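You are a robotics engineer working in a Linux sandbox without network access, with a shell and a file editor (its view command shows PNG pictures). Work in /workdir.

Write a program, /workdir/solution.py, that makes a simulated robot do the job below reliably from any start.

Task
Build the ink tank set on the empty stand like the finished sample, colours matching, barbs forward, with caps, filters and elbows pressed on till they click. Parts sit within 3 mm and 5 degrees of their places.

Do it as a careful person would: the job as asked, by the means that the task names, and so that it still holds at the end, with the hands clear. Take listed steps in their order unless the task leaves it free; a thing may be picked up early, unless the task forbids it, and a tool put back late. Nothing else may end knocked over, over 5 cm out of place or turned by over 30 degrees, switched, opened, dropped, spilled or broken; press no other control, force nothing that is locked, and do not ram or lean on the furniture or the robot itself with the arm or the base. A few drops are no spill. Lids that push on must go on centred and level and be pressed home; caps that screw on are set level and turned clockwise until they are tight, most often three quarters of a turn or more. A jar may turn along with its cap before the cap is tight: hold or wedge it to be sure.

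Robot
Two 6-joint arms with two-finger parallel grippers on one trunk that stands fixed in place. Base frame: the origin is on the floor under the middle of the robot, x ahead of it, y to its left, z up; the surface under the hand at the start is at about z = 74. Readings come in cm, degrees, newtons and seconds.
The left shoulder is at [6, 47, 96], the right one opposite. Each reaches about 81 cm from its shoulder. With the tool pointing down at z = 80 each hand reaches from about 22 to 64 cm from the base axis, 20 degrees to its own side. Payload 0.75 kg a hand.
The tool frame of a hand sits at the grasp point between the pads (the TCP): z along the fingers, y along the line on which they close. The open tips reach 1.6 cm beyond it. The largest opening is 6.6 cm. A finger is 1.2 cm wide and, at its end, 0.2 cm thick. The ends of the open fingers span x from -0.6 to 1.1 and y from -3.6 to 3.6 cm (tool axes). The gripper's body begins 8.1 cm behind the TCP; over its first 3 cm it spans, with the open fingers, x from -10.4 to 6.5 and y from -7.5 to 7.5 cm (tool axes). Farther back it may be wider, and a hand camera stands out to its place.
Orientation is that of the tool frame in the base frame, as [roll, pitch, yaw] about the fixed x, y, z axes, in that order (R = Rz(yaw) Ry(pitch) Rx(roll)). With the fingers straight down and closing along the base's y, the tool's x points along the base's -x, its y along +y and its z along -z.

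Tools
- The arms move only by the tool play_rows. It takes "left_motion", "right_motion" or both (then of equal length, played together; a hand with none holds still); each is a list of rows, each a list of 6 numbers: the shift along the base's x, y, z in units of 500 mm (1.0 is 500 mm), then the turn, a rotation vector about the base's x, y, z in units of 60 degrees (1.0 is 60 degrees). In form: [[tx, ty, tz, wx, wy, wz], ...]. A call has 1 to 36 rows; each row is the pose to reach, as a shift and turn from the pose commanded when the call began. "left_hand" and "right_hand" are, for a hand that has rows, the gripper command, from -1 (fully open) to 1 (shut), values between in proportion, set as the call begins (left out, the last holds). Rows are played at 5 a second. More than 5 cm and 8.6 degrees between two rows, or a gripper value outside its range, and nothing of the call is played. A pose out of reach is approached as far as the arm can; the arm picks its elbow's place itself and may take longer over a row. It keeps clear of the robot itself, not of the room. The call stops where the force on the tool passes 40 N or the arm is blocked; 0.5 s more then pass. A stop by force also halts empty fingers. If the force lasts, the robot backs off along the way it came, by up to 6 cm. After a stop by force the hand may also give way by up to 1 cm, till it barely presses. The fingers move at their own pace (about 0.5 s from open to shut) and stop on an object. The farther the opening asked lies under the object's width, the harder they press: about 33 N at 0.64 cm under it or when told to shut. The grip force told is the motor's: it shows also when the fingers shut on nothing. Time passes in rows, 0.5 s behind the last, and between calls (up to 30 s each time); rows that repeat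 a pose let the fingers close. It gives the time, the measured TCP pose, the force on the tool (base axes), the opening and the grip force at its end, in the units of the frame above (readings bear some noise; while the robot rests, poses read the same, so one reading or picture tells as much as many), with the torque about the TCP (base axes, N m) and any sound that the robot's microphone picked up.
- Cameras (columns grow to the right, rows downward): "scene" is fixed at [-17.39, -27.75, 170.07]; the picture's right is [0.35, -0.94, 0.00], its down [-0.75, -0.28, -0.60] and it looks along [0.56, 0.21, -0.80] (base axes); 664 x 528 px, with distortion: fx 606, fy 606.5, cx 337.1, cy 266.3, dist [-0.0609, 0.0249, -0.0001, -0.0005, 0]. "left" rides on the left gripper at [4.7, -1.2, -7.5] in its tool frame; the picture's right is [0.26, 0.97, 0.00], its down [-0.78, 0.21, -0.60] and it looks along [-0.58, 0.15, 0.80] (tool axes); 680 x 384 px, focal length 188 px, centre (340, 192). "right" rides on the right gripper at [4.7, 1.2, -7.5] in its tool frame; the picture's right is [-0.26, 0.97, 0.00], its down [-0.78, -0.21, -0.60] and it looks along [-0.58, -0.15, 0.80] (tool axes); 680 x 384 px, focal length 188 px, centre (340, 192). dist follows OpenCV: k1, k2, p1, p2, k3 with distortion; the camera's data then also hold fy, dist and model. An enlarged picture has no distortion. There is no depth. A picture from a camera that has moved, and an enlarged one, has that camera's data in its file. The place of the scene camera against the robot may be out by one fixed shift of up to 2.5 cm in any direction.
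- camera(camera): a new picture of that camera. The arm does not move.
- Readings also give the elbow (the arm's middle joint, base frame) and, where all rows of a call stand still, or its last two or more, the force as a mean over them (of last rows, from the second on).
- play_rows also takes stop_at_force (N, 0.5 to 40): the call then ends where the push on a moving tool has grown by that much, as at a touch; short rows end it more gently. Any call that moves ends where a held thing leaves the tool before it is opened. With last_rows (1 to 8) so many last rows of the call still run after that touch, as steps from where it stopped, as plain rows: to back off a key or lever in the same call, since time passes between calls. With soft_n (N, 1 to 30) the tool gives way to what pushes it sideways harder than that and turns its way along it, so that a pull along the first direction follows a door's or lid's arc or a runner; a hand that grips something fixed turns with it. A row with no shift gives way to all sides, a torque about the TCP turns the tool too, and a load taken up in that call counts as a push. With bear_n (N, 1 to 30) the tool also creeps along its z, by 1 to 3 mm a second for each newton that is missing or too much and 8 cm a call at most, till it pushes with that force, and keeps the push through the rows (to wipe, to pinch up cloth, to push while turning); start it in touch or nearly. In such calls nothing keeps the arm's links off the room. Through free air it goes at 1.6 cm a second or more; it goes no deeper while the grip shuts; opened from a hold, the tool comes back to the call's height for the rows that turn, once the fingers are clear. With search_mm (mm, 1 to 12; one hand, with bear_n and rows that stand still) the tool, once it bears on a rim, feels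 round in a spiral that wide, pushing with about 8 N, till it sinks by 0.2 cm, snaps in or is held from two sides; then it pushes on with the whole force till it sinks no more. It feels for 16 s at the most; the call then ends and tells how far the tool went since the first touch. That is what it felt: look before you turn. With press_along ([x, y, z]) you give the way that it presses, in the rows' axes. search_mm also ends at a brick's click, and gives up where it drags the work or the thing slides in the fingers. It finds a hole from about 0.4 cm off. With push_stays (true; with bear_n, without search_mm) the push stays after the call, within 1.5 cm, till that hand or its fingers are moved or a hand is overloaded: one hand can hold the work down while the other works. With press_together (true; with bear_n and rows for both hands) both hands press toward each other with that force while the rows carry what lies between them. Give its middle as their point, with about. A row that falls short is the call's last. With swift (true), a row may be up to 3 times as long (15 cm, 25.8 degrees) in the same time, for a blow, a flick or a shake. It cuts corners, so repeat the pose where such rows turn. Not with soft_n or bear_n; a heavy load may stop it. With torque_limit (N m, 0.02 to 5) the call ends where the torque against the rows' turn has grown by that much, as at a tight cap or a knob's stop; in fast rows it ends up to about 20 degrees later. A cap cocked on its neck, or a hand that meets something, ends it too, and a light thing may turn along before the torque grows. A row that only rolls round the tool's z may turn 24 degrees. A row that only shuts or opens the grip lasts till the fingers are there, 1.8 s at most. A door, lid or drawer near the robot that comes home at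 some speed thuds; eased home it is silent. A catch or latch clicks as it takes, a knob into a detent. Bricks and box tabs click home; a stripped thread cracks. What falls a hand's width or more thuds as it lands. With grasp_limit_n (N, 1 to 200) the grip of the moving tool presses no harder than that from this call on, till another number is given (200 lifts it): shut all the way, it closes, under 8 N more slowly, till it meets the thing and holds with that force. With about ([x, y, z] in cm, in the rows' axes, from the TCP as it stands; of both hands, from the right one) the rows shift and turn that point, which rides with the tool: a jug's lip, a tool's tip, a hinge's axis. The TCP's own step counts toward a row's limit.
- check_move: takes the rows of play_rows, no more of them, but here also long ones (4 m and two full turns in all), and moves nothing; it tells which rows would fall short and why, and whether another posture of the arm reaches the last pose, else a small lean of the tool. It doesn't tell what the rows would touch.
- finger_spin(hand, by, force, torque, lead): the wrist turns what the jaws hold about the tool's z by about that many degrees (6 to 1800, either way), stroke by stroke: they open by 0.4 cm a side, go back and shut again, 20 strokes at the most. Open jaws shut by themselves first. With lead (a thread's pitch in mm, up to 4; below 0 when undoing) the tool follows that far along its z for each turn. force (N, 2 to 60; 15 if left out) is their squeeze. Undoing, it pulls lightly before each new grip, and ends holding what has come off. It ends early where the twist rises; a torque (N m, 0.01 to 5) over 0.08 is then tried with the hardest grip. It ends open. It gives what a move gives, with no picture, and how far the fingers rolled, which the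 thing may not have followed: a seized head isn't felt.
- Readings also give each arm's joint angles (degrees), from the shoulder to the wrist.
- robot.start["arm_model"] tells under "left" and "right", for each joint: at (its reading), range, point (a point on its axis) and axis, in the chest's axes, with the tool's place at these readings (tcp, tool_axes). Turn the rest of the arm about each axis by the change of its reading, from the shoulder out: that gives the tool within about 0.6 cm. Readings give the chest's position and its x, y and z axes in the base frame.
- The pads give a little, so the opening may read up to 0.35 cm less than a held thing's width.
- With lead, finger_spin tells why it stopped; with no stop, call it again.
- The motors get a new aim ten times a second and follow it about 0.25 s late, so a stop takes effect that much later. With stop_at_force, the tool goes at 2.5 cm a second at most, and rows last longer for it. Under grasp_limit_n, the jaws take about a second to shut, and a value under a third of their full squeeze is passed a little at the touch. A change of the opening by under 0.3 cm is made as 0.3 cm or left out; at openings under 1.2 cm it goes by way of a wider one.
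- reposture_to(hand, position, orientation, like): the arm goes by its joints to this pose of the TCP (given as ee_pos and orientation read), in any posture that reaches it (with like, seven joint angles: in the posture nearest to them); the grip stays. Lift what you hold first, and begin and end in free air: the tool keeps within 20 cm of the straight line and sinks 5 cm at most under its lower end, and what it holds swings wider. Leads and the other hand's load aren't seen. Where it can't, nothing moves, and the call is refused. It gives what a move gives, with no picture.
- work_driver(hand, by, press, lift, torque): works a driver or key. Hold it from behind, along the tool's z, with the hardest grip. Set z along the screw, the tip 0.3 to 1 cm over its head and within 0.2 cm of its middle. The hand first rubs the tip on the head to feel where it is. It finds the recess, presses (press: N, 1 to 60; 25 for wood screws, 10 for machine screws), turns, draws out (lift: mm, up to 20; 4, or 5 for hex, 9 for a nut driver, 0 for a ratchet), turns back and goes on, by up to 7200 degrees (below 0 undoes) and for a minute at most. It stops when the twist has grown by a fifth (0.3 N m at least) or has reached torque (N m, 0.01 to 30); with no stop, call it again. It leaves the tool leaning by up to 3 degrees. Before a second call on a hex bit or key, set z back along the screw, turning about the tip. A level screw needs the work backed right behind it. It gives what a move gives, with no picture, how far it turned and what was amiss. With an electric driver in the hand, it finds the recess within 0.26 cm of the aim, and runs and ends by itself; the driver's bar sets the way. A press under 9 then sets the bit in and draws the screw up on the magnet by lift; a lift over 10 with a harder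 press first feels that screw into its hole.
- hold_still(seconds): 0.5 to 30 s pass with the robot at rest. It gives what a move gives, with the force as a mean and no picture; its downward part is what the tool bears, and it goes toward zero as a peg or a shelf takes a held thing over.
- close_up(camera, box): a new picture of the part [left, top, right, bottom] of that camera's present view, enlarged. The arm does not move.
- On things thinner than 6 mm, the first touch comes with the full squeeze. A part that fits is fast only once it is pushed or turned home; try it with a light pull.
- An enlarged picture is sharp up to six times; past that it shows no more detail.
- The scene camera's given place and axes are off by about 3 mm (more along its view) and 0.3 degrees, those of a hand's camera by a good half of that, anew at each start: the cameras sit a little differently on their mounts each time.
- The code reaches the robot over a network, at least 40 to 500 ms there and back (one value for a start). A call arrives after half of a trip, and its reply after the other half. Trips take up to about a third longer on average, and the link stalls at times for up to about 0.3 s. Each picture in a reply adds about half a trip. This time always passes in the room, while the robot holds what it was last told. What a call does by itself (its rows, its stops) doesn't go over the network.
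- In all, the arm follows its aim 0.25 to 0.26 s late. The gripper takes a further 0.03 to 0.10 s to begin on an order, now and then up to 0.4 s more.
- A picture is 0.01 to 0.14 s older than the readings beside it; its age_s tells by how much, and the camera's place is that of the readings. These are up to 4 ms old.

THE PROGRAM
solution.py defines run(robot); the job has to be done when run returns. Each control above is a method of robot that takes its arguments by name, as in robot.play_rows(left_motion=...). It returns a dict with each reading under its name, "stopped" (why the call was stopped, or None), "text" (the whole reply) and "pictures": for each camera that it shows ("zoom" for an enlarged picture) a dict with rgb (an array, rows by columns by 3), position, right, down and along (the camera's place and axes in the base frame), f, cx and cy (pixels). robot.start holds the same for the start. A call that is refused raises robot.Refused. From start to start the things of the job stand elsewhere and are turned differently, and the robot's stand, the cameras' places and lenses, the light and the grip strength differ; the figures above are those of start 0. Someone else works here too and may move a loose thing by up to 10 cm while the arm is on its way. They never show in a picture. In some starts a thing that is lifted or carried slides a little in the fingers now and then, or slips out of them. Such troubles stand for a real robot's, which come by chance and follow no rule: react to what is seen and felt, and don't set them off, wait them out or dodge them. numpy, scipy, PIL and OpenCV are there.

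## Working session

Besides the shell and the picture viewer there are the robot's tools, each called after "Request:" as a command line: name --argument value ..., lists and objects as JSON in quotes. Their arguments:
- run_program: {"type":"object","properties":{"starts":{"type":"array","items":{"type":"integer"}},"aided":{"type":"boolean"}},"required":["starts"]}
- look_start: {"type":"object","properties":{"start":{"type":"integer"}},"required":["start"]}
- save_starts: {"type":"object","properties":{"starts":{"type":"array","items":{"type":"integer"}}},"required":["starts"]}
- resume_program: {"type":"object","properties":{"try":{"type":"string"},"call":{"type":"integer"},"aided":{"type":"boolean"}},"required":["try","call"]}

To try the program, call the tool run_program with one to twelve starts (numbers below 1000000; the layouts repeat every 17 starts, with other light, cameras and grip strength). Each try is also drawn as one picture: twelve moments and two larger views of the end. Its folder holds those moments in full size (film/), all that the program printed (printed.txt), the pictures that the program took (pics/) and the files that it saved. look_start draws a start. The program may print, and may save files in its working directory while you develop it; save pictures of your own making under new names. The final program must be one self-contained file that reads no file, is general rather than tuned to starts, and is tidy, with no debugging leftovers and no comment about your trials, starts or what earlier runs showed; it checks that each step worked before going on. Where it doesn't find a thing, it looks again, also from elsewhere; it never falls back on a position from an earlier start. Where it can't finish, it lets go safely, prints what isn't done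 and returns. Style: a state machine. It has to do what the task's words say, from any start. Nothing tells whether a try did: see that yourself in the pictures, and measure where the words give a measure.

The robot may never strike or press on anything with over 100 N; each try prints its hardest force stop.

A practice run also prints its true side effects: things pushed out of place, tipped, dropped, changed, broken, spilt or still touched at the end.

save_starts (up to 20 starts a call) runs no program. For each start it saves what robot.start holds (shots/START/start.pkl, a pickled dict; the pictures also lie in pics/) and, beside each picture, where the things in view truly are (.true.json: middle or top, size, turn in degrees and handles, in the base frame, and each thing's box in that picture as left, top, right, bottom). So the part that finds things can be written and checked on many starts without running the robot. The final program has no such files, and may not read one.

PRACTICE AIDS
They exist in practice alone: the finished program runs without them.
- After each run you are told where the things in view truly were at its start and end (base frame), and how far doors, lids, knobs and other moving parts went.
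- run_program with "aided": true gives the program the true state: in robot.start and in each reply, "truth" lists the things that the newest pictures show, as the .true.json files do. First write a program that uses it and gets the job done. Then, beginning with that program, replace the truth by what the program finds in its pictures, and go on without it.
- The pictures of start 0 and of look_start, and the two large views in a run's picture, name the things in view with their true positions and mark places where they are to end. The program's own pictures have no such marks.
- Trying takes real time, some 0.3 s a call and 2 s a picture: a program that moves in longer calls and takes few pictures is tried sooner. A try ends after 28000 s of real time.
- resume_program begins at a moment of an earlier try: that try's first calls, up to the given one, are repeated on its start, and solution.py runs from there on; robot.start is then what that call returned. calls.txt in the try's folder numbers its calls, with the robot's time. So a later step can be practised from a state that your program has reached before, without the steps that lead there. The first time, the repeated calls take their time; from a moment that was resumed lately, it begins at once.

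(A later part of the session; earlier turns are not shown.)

```bash
cd /workdir && ls && wc -l src/* && cat mk.sh mklib.sh lg.sh
```

```text
dev.py
ds.py
dv.py
e10.py
e11.py
e12.py
e5.py
e6.py
e7.py
e8.py
e9.py
ed.py
fake.py
jl.py
lg.sh
lib.py
m.png
mk.sh
mklib.sh
mont.py
old
pics
q.py
runs
say.txt
shapecal.py
shots
slips.py
solution.py
spy.py
src
src_021
start0
sv.py
t10.py
t11.py
t12.py
t13.py
t14.py
t15.py
t16.py
t17.py
t18.py
t19.py
t20.py
t21.py
t22.py
t23.py
t24.py
t25.py
t7.py
t8.py
t9.py
tmp
xlib.py
xp.py
  102 src/a_base.py
   63 src/b_kin.py
  142 src/c_shape.py
  201 src/d_models.py
  188 src/e_view.py
  219 src/f_arm.py
   34 src/g_cal.py
  128 src/h_bench.py
  125 src/i_sight.py
  119 src/j_find.py
  117 src/k_plan.py
  374 src/m_main.py
 1812 total
#!/bin/sh
# mk.sh [exp.py] [rundir call [state]]  -> dev solution.py
cd /workdir; ./mklib.sh; cat lib.py spy.py dev.py $1 > solution.py
if [ -n "$2" ]; then echo "STATE='$(grep "^$3 $4" runs/$2/states.txt | head -1)'" >> solution.py; fi; python3 -c "import solution"
#!/bin/sh
cd /workdir && cat src/[a-z]_*.py > lib.py
#!/bin/sh
# lg.sh rundir from to [all]
awk -v a=$2 -v b=$3 '{n=substr($1,2)+0; if(substr($1,1,1)!="["||(n>=a&&n<=b))print}' runs/$1/say.txt | cut -c1-${W:-170} | if [ -z "$4" ]; then grep -v -E "^\[[0-9]*\] +(see|id|at grasp|change|stand) |GRIP|CHECK_HOLD|CARRY|INSERT|PRESS|RELEASE|INSPECT|CHOOSE|ALIGN|SET_DOWN"; else cat; fi
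```

```bash
cd /workdir && cat src/a_base.py src/b_kin.py src/c_shape.py src/d_models.py
```

```text
import collections
import contextlib
import functools
import itertools

import cv2
import numpy as np
from scipy.spatial import ConvexHull
from scipy.spatial.transform import Rotation

# ----------------------------------------------------------------------------
# Poses. Lengths are in cm; a pose is a 4 x 4 matrix, or a stack of them. A step
# is a shift followed by a rotation vector in radians.
# ----------------------------------------------------------------------------

DEG = np.pi / 180
EX, EY, EZ = np.eye(3)
norm, inv = np.linalg.norm, np.linalg.inv


def unit(v):
    return v / np.maximum(norm(v, axis=-1, keepdims=True), 1e-12)


def pose(rotation=np.eye(3), position=(0, 0, 0)):
    T = np.zeros(np.broadcast_shapes(np.shape(rotation)[:-2], np.shape(position)[:-1]) + (4, 4))
    T[..., :3, :3], T[..., :3, 3], T[..., 3, 3] = rotation, position, 1
    return T


def shift(x=0.0, y=0.0, z=0.0):
    return pose(position=np.stack(np.broadcast_arrays(x, y, z), -1))


def turn(axis, degrees):
    """Turn about the axis 'x', 'y' or 'z'."""
    i, j = {"x": (1, 2), "y": (2, 0), "z": (0, 1)}[axis]
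    angle = np.radians(degrees)
    T = np.zeros(angle.shape + (4, 4)) + np.eye(4)
    T[..., i, i] = T[..., j, j] = np.cos(angle)
    T[..., j, i], T[..., i, j] = np.sin(angle), -np.sin(angle)
    return T


def apply(T, points):
    points = np.asarray(points, float)
    if points.ndim == 1:
        return T[..., :3, :3] @ points + T[..., :3, 3]
    return points @ T[..., :3, :3].swapaxes(-1, -2) + T[..., None, :3, 3]


def nudged(T, step):
    """T shifted by the step, and turned by it about its own origin."""
    step = np.array(step, float)
    rotation = Rotation.from_rotvec(step[..., 3:].reshape(-1, 3)).as_matrix().reshape(step.shape[:-1] + (3, 3))
    return pose(rotation @ T[..., :3, :3], T[..., :3, 3] + step[..., :3])


def step_between(A, B):
    """The step for which nudged(A, step) is B."""
    way = B[..., :3, 3] - A[..., :3, 3]
    rotation = B[..., :3, :3] @ A[..., :3, :3].swapaxes(-1, -2)
    return np.concatenate([way, Rotation.from_matrix(rotation.reshape(-1, 3, 3)).as_rotvec().reshape(way.shape)], -1)


def doubt(cm, degrees):
    """Covariance of a step from its standard deviations, one or three of each."""
    return np.diag(np.r_[np.ones(3) * cm, np.ones(3) * degrees * DEG] ** 2)


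def carried(covariance, frame, point):
    """The covariance of a step of frame, in its own axes, as that of a step about point."""
    A = np.kron(np.eye(2), frame[:3, :3])
    A[:3, 3:] = np.cross(frame[:3, :3].T, point - frame[:3, 3]).T
    return A @ covariance @ A.T


def heading(v):
    return np.arctan2(v[..., 1], v[..., 0]) / DEG


def yaw_of(T):
    return heading(T[..., :3, 0])


def tilt_of(T):
    return np.arccos(np.clip(T[..., 2, 2], -1, 1)) / DEG


def wrap(degrees):
    return (degrees + 180) % 360 - 180


def standing(x, y, z, yaw):
    return shift(x, y, z) @ turn("z", yaw)


def grid(*axes):
    """Every combination of the axes' values, as one flat array for each axis."""
    return [a.ravel() for a in np.meshgrid(*axes, indexing="ij")]


# ----------------------------------------------------------------------------
# Kinematics of one arm, from its shoulder. Joint readings are in degrees: waist,
# shoulder, elbow, forearm roll, wrist, hand roll. errors says how the real arm
# differs from its readings, in units of ERROR_SCALE.
# ----------------------------------------------------------------------------

UPPER_ARM, FOREARM, HAND_LENGTH = np.hypot(30, 6), 30.0, 20.0
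CRANK = np.arctan2(6, 30) / DEG
JOINT_LOW = np.array([-100, -60, 24, -110, 10, -173])
JOINT_HIGH = np.array([100, 68, 170, 110, 124, 173])
ERROR_SCALE = np.r_[1.5, 1.5, 1.5, 4, 3, 3,           # joint zeros
                    0, 0.15, 0.3, 1, 1, 0,            # sag per N m
                    0.5, 0.5,                         # link lengths
                    0.5, 0.5, 0.5, 0.6 * DEG, 0.6 * DEG, 0,  # seat of the arm
                    0.3, 0.3, 0.3, DEG, DEG, 0]       # seat of the hand
NO_ERRORS = 0 * ERROR_SCALE


def loads(q):
    """The torques of the arm's weight on its joints, in N m."""
    _, shoulder, elbow, roll, wrist, _ = np.moveaxis(q * DEG, -1, 0)
    out, up = np.sin(shoulder + elbow), np.cos(shoulder + elbow)
    on_elbow = 3.9 * out + 0.84 * (out * np.cos(wrist) + up * np.sin(wrist) * np.cos(roll))
    return np.stack([0 * up, 6.8 * np.sin(shoulder + CRANK * DEG) + on_elbow, on_elbow,
                     -0.84 * out * np.sin(wrist) * np.sin(roll),
                     0.84 * (up * np.sin(wrist) + out * np.cos(wrist) * np.cos(roll)), 0 * up], -1)


def chain(q, errors=NO_ERRORS):
    """The tool's pose at the joint readings q."""
    zero, sag, stretch, seat, hand = np.split(errors * ERROR_SCALE, [6, 12, 14, 20], -1)
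    a = np.moveaxis(q + zero + sag * loads(q), -1, 0)
    return (nudged(pose(), seat) @ turn("z", a[0])
            @ turn("y", a[1] + CRANK) @ shift(z=UPPER_ARM + stretch[..., 0])
            @ turn("y", a[2] - CRANK) @ shift(z=FOREARM + stretch[..., 1])
            @ turn("z", a[3]) @ turn("y", a[4]) @ turn("z", a[5]) @ nudged(shift(z=HAND_LENGTH), hand))


def joints_for(T, errors=NO_ERRORS):
    """Joint readings (elbow up, wrist bent down) for a tool pose; NaN where it is too far."""
    zero, sag, stretch, seat, hand = np.split(errors * ERROR_SCALE, [6, 12, 14, 20])
    upper, fore = stretch + (UPPER_ARM, FOREARM)
    wrist = inv(nudged(pose(), seat)) @ T @ inv(nudged(shift(z=HAND_LENGTH), hand))
    w = wrist[..., :3, 3]
    cosine = ((w * w).sum(-1) - upper ** 2 - fore ** 2) / (2 * upper * fore)
    bend = np.arccos(np.where(abs(cosine) < 1, cosine, np.nan))
    slope = (np.arctan2(norm(w[..., :2], axis=-1), w[..., 2])
             - np.arctan2(fore * np.sin(bend), upper + fore * cosine))
    M = turn("y", -(slope + bend) / DEG) @ turn("z", -heading(w)) @ wrist
    a = np.stack([heading(w) * DEG, slope, bend, np.arctan2(M[..., 1, 2], M[..., 0, 2]),
                  np.arccos(np.clip(M[..., 2, 2], -1, 1)), np.arctan2(M[..., 2, 1], -M[..., 2, 0])], -1)
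    q = unloaded = a / DEG + (0, -CRANK, CRANK, 0, 0, 0) - zero
    for _ in range(3):
        q = unloaded - sag * loads(q)
    return q


def strain(q):
    """0 for an easy posture, growing toward the joints' limits, infinite beyond them."""
    room = np.nan_to_num(np.minimum(q - JOINT_LOW, JOINT_HIGH - q), nan=-1) / (10, 10, 25, 60, 30, 15)
    return np.where(room.min(-1) > 0, (np.maximum(1 - room, 0) ** 2).sum(-1), np.inf)


# ----------------------------------------------------------------------------
# Shapes: points on the edges that a camera can see, and convex solids.
# ----------------------------------------------------------------------------

def corners(low, high):
    return np.array(list(itertools.product(*zip(low, high))), float)


class Shape:
    def __init__(self, spacing=0.25):
        self.spacing = spacing
        self.sharp = np.zeros((0, 6))    # point, direction
        self.curved = np.zeros((0, 12))  # axis point, axis, radius, slope, side, outward
        self.solids = []                 # planes (normal, offset) of each convex solid
        self.vertices = np.zeros((0, 3))

    def _along(self, length):
        count = max(1, int(length / self.spacing + 0.537))
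        return ((np.arange(count) + 0.5) / count)[:, None]

    def solid(self, points):
        planes = np.unique(np.round(ConvexHull(points).equations, 5), axis=0)
        self.solids.append(planes)
        self.vertices = np.vstack([self.vertices, points])
        self.low, self.high = self.vertices.min(0), self.vertices.max(0)
        self.middle = (self.low + self.high) / 2
        self.radius = norm(self.vertices - self.middle, axis=1).max()
        return self

    def block(self, low, high):
        return self.solid(corners(low, high))

    def line(self, a, b):
        a, b = np.array(a, float), np.array(b, float)
        points = a + self._along(norm(b - a)) * (b - a)
        self.sharp = np.vstack([self.sharp, np.c_[points, np.tile(unit(b - a), (len(points), 1))]])

    def frame(self, low, high):
        """The edges of a box, or of a rectangle if the box is flat."""
        for a, b in itertools.combinations(np.unique(corners(low, high), axis=0), 2):
            if np.count_nonzero(a != b) == 1:
                self.line(a, b)

    def ring(self, T, radius, height):
        angle = 2 * np.pi * self._along(max(2 * np.pi * radius, 14 * self.spacing))
        c, s = np.cos(angle), np.sin(angle)
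        points = apply(T, np.c_[radius * c, radius * s, height + 0 * c])
        self.sharp = np.vstack([self.sharp, np.c_[points, np.c_[-s, c, 0 * c] @ T[:3, :3].T]])
        return self

    def flanks(self, a, b, ra, rb, outward=(0, 0, 0)):
        """The two outlines of a cone; with outward, only those on that quarter of it."""
        for t, side in itertools.product(self._along(norm(b - a))[:, 0], (-1, 1)):
            row = np.r_[a + t * (b - a), unit(b - a), ra + t * (rb - ra), (rb - ra) / norm(b - a), side, outward]
            self.curved = np.vstack([self.curved, row])

    def turned(self, T, profile, smooth=()):
        """A round body about the z axis of T, from its (radius, height) profile; smooth corners show no edge."""
        angle = np.arange(16) * np.pi / 8
        circle = np.c_[np.cos(angle), np.sin(angle), 0 * angle]
        for radius, height in np.delete(profile, np.array(smooth, int), 0):
            self.ring(T, radius, height)
        for (ra, ha), (rb, hb) in zip(profile, profile[1:]):
            self.flanks(apply(T, ha * EZ), apply(T, hb * EZ), ra, rb)
        return self.solid(np.vstack([apply(T, r * circle + h * EZ) for r, h in profile]))

    def rounded_box(self, low, high, radius):
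        inner = corners(np.add(low, radius), np.subtract(high, radius))
        sides = np.sign(inner - inner.mean(0))
        for i, j in itertools.combinations(range(8), 2):
            if np.count_nonzero(sides[i] != sides[j]) == 1:
                self.flanks(inner[i], inner[j], radius, radius, unit(sides[i] + sides[j]))
        return self.solid(np.vstack([inner + radius * sides * axis for axis in np.eye(3)]))

    def include(self, other, T):
        """Add another shape at pose T."""
        for name in ("sharp", "curved"):
            rows = getattr(other, name).copy()
            rows[:, :3] = apply(T, rows[:, :3])
            for k in range(3, rows.shape[1], 6):
                rows[:, k:k + 3] = rows[:, k:k + 3] @ T[:3, :3].T
            setattr(self, name, np.vstack([getattr(self, name), rows]))
        self.solid(apply(T, other.vertices))
        self.solids[-1:] = [planes @ inv(T) for planes in other.solids]
        return self

    def hides(self, points, eye, grow=-0.004):
        """Which of the points cannot be seen from eye."""
        hidden = np.zeros(len(points), bool)
        for planes in self.solids:
            at_point = points @ planes[:, :3].T + planes[:, 3] - grow
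            rate = planes[:, :3] @ eye + planes[:, 3] - grow - at_point
            cross = -at_point / np.where(rate == 0, 1e-12, rate)
            enter = np.where(rate < 0, cross, 0).max(1, initial=0)
            leave = np.where(rate >= 0, cross, 1).min(1, initial=1)
            hidden |= enter < leave
        return hidden

    def distance(self, points):
        """A lower bound of each point's distance; negative inside."""
        return np.min([(points @ planes[:, :3].T + planes[:, 3]).max(1) for planes in self.solids], axis=0)

    def nearest(self, points, limit=4.0):
        """The distance of the nearest of the points, up to limit."""
        close = ((points > self.low - limit) & (points < self.high + limit)).all(1)
        return self.distance(points[close]).min(initial=limit)

    def box(self, margin=0.0):
        return corners(self.low - margin, self.high + margin)

    def surface(self):
        """Points spread over the outside."""
        step = 4 * self.spacing
        points = np.stack(grid(*(np.linspace(a, b, int((b - a) / step) + 2) for a, b in zip(self.low, self.high))), 1)
        distance = self.distance(points)
        points = np.vstack([self.vertices, points[(distance < 0.3 * step) & (distance > -0.7 * step)]])
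        return points[np.unique(np.round(2 * points / step), axis=0, return_index=True)[1]]

    def inside(self):
        """Points spread through the bulk."""
        points = np.stack(grid(*np.linspace(self.low, self.high, 11).T), 1)
        return points[self.distance(points) < -0.15]

    def outline(self, eye):
        """Points and directions of all edges as seen from eye, and which of them show."""
        centre, axis, outward = self.curved[:, :3], self.curved[:, 3:6], self.curved[:, 9:]
        radius, slope, side = (self.curved[:, k:k + 1] for k in (6, 7, 8))
        height = ((eye - centre) * axis).sum(1, keepdims=True)
        across = eye - centre - height * axis
        cosine = (radius + slope * height) / np.maximum(norm(across, axis=1, keepdims=True), 1e-9)
        sine = side * np.sqrt(np.maximum(1 - cosine ** 2, 0))
        normal = cosine * unit(across) + sine * np.cross(axis, unit(across))
        real = (abs(cosine[:, 0]) < 0.97) & (((normal * outward).sum(1) > 0.707) | ~outward.any(1))
        points = np.vstack([self.sharp[:, :3], centre + radius * normal])
        directions = np.vstack([self.sharp[:, 3:], unit(axis + slope * normal)])
        shows = np.r_[np.ones(len(self.sharp), bool), real]
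        shows[shows] = ~self.hides(points[shows], eye)
        return points, directions, shows


# ----------------------------------------------------------------------------
# The things of the job. Each has its origin under its middle (the stand: under
# the middle of its row of pockets), z up, and its front toward -x.
# ----------------------------------------------------------------------------

COLOURS = ("black", "blue", "red", "yellow")
POCKETS_Y = (-2.0, 2.0, -6.0, 6.0)  # from the middle outward, as they are filled
PEG_X, NECK_X, VENT_X = -4.43, -1.35, 1.45
PEG_RADIUS, NECK_RADIUS, VENT_RADIUS = 0.26, 0.49, 0.275
BOARD_TOP = 0.6


def spigot(radius, low, high, spacing=0.1):
    """An upright pin with a chamfered tip."""
    return Shape(spacing).turned(pose(), [(radius, low), (radius, high - 0.16), (radius - 0.08, high)], [1])


def stand_shape():
    front, back, side, foot, floor, ledge, top = -5.78, 2.945, 8.14, 0.2, 0.62, 1.317, 2.754
    pocket_x, pocket_y = 2.65, 1.853
    s = Shape(0.25).block((front, -side, foot), (-back, side, ledge)).block((-back, -side, foot), (back, side, floor))
    s.block((-back, -side, foot), (-pocket_x, side, top)).block((pocket_x, -side, foot), (back, side, top))
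    walls = sorted([-side, side] + [y + d for y in POCKETS_Y for d in (-pocket_y, pocket_y)])
    for a, b in zip(walls[::2], walls[1::2]):
        s.block((-back, a, foot), (back, b, top))
    section = [(front, foot), (front, ledge), (-back, ledge), (-back, top), (back, top), (back, foot)]
    for (x, z), (x2, z2) in zip(section, section[1:] + section[:1]):
        s.line((x, -side, z), (x, side, z))
        for y in (-side, side):
            s.line((x, y, z), (x2, y, z2))
    for y in POCKETS_Y:
        s.frame((-pocket_x, y - pocket_y, floor), (pocket_x, y + pocket_y, top))
        s.frame((front, y - 1.658, 0.365), (front, y + 1.658, 1.248))  # the label
        s.include(PEG, shift(PEG_X, y))
    return s


def tank_shape():
    s = Shape(0.25).rounded_box((-2.6, -1.8, 0), (2.6, 1.8, 8.08), 0.22)
    for side in (-1, 1):  # the ink behind the walls
        s.frame((-2.456, side * 1.8, 0.18), (2.456, side * 1.8, 7.03))
        s.frame((side * 2.6, -1.66, 0.18), (side * 2.6, 1.66, 7.03))
    s.include(spigot(NECK_RADIUS, 8.08, 9.66), shift(NECK_X))
    return s.include(spigot(VENT_RADIUS, 8.08, 9.66), shift(VENT_X))


def plate_shape():
    low, high = (-2.8, -8.05, 0), (2.8, 8.05, 0.75)
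    s = Shape(0.25).block(low, high)
    s.frame(low, high)
    for y in POCKETS_Y:
        s.ring(shift(NECK_X, y), NECK_RADIUS + 0.1, 0.75)
        s.ring(shift(VENT_X, y), VENT_RADIUS + 0.11, 0.75)
    return s.include(Shape(0.12).rounded_box((-0.39, -1.12, 0.5), (0.39, 1.12, 2.25), 0.25), pose())


def cap_shape():
    return Shape(0.08).turned(pose(), [(0.8, 0), (0.8, 1.47), (0.595, 1.69)]).ring(pose(), NECK_RADIUS + 0.03, 0)


def filter_shape():
    s = Shape(0.08).turned(pose(), [(0.594, 0), (0.594, 1.01)]).turned(pose(), [(0.834, 1.01), (0.834, 1.87)])
    return s.turned(pose(), [(0.195, 2.07), (0.162, 2.566)]).ring(pose(), VENT_RADIUS + 0.03, 0)


def elbow_shape():
    s = Shape(0.08).turned(pose(), [(0.65, 0), (0.65, 0.9)]).ring(pose(), PEG_RADIUS + 0.03, 0)
    s.rounded_box((-0.65, -0.65, 0.8), (0.65, 0.65, 2.04), 0.22)
    barb = shift(z=1.44) @ turn("y", -90)
    return s.turned(barb, [(0.24, 0.65), (0.24, 1.25)]).turned(barb, [(0.3, 1.25), (0.175, 1.75)])


def board_shape():
    s = Shape(0.13).block((-7.25, -9.4, 0), (7.25, 9.4, BOARD_TOP))
    s.frame((-7.25, -9.4, BOARD_TOP), (7.25, 9.4, BOARD_TOP))
    for x, y in zip(*grid((-4.6, 0, 4.6), (-6.9, -2.3, 2.3, 6.9))):
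        radius = 0.18 if x else 0.376
        s.include(Shape(0.15).turned(pose(), [(radius, BOARD_TOP), (radius, 0.95)]), shift(x, y))
    return s


def finger_shape():
    """The finger on the +y side, in the tool frame, with the gripper shut."""
    s = Shape(0.1)
    tip = np.array([(-0.145, -0.015, 1.6), (0.855, -0.015, 1.6), (0.855, 0.156, 1.6), (-0.145, 0.156, 1.6)])
    rise = np.array([(-0.365, 0.105, -1), (0.194, 0.105, -1), (0.199, 0.443, -1), (-0.365, 0.443, -1)])
    for k in range(4):
        s.line(tip[k], tip[k - 1])
        s.line(tip[k], tip[k] + 4.0 * rise[k])
    return s.solid(np.vstack([tip, tip + 7.5 * rise])).block((-1.8, 0.5, -9), (3.0, 2.6, -4.2))


TABLE = 74.0
PEG = spigot(PEG_RADIUS, 1.317, 2.166, 0.12)
STAND, FINGER = stand_shape(), finger_shape()
FINGERTIP = np.array([0.36, 0, 1.6])
HAND = (Shape().block((-4, -7.5, -13), (4, 7.5, -8.1)).block((-10.4, -3.5, -14), (6.5, 3.5, -8.1))
        .block((3.2, -2.8, -9), (6.3, 2.8, -6.2)).block((-3.5, -4, -23), (3.5, 4, -13)))
TRUNK = Shape().block((-20, -70, 0), (17.5, 70, 87))

# The workplace, measured from the stand: where the hands keep out, and where loose parts can be.
FIXTURES = [Shape(0.45).block((8.5, -4, 4), (12, 5, 45)),    # monitor
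            Shape(0.45).block((15, -60, 0), (17, 55, 20)),   # back of the desk
            Shape(0.45).block((-30, -65, 0), (15, -63, 30)),  # wall
            Shape(0.3).block((4, -17.5, 0), (10, -11.5, 6)),  # funnel
            Shape(0.3).block((3.3, -39.2, 0), (11, -31.2, 10)),  # glass
            Shape(0.3).block((4, -53, 0), (15, -43, 4.5)),   # socket
            Shape(0.3).block((3.5, 33, 0), (15, 54, 7)),     # printer's tray
            Shape(0.25).block((-1.3, 12, 0), (9, 29.7, 5.8)).block((2.5, 12.6, 0), (8.4, 29, 14.4))]  # sample
TANK_ZONE = Shape(0.45).block((-26, -12, 9), (8, 50, 9.6))


@functools.lru_cache(8)
def fingers(gap):
    return Shape().include(FINGER, shift(y=gap / 2)).include(FINGER, shift(y=-gap / 2) @ np.diag([1.0, -1, 1, 1]))


def gripping(point, yaw, lean):
    """The tool with its fingertips at point, leaning from the vertical so that it points toward yaw."""
    return pose(position=point) @ turn("z", yaw) @ turn("y", 180 - lean) @ shift(*-FINGERTIP)


# point, the hand's yaws and its greatest lean, the width between the fingers, and how unwelcome the hold is
Hold = collections.namedtuple("Hold", "point yaws lean width cost")
BITE = 0.25  # how far the fingertips go beyond a hold's point


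class Kind:
    """A kind of part: how it looks, how it can lie and be gripped, and where it goes on the stand.

    tumbles: the turns from upright that it can lie in. swatch: the piece of it that has its colour.
    seat: x and z of its place on the stand. entry: how far above that it meets its counterpart.
    post: the radius of the pin on a tank that it goes on. proof: the score of a fit that shows such a part.
    crown: for a part that clicks, the height of its top and the gap of the fingertips that press on it.
    """

    def __init__(self, name, shape, proof, holds=(), tumbles=(), colours=COLOURS, swatch=None, is_round=False,
                 seat=None, entry=None, crown=None, post=None):
        self.name, self.shape, self.colours, self.swatch, self.is_round = name, shape, colours, swatch or shape, is_round
        self.proof, self.seat, self.entry, self.crown, self.clicks = proof, seat, entry, crown, bool(crown)
        self.post = post and spigot(post, -0.75, entry, 0.05).block((-1, -1, -0.8), (1, 1, 0))
        self.spins = turn("z", np.arange(0, 360, 15 if is_round else 360))
        self.rests = np.array([shift(z=-apply(T, shape.vertices)[:, 2].min()) @ T for T in (pose(), *tumbles)])
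        yaws = turn("z", np.arange(0, 360, min(20, 60 // shape.radius)))
        self.lies = [(yaws[:1] if is_round and abs(T[2, 2]) > 0.9 else yaws) @ T for T in self.rests]
        if not is_round:  # front and back are much alike, so each gets a fit of its own
            self.lies[:1] = np.array_split(self.lies[0], 2)
        ways = [(hold, yaw, lean) for hold in holds for yaw in hold.yaws for lean in range(-hold.lean, hold.lean + 1, 5)]
        self.grasps = np.array([gripping(hold.point, yaw, lean) @ shift(z=BITE) for hold, yaw, lean in ways])
        self.widths, self.costs = np.reshape([(hold.width, hold.cost) for hold, _, _ in ways], (-1, 2)).T

    def spun_like(self, T, other):
        """The pose T, with a round part spun about its axis to face as at the other pose."""
        M = inv(T) @ other
        return T @ turn("z", self.is_round * np.arctan2(M[1, 0] - M[0, 1], M[0, 0] + M[1, 1]) / DEG)


ON_SIDE, ON_BACK, ON_FACE, ON_HEAD = turn("x", (90, -90)), *turn("y", (90, -90, 180))
TANK = Kind("tank", tank_shape(), 0.73, tumbles=(*ON_SIDE, ON_BACK, ON_FACE), seat=(0, 0.62), entry=2.13,
            swatch=Shape().include(spigot(NECK_RADIUS, 8.08, 9.66), shift(NECK_X)),
            holds=[Hold((0, 0, 7.0), (-90, 90), 170, 5.2, 0.0), Hold((0, 0, 7.0), (0, 180), 170, 3.6, 0.0),
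                   Hold((NECK_X, 0, 8.9), range(0, 360, 15), 50, 0.97, 1.5)])
PLATE = Kind("plate", plate_shape(), 0.73, colours=("grey",), seat=(0, 8.7), entry=1.58,
             holds=[Hold((0, 0, 1.5), (-90, 90), 60, 0.78, 0.0), Hold((0, 0, 1.65), (0, 180), 60, 2.24, 0.5)])
CAP = Kind("cap", cap_shape(), 0.68, tumbles=(ON_BACK, ON_HEAD), is_round=True, seat=(NECK_X, 9.45), entry=0.83,
           crown=(1.69, 0), post=NECK_RADIUS, holds=[Hold((0, 0, 0.9), (0,), 180, 1.6, 0.0)])
FILTER = Kind("filter", filter_shape(), 0.56, tumbles=(ON_BACK,), colours=("white",), is_round=True, seat=(VENT_X, 9.45),
              entry=0.83, crown=(1.95, 0.8), post=VENT_RADIUS, holds=[Hold((0, 0, 1.5), (0,), 170, 1.7, 0.0)])
ELBOW = Kind("elbow", elbow_shape(), 0.63, tumbles=(*ON_SIDE, ON_BACK, ON_HEAD), seat=(PEG_X, 1.37), entry=0.8, crown=(2.04, 0),
             holds=[Hold((0, 0, 1.4), (0, 180), 180, 1.3, 0.0), Hold((0, 0, 0.6), (-90, 90), 170, 1.3, 2.5)])
BOARD = Kind("peg board", board_shape(), 0.62, colours=("grey",))
LARGE, SMALL = (TANK, PLATE, BOARD), (CAP, FILTER, ELBOW)


class Slot:
    """A place in the set. T is its pose on the stand."""

    def __init__(self, kind, colour, y):
        self.kind, self.sort, self.T = kind, (colour, kind), shift(kind.seat[0], y, kind.seat[1])

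    def __str__(self):
        return f"{self.sort[0]} {self.kind.name}"


def all_slots(colours):
    """The places of the set whose pockets have these colours, in the order of building."""
    def row(kind):
        return [Slot(kind, name if name in kind.colours else kind.colours[0], y) for name, y in zip(colours, POCKETS_Y)]

    return row(TANK) + [Slot(PLATE, "grey", 0)] + row(CAP) + row(FILTER) + row(ELBOW)


@functools.lru_cache(4)
def set_shape(slots):
    """The stand with those places filled."""
    shape = Shape().include(STAND, pose())
    for slot in slots:
        shape.include(slot.kind.shape, slot.T)
    return shape
```

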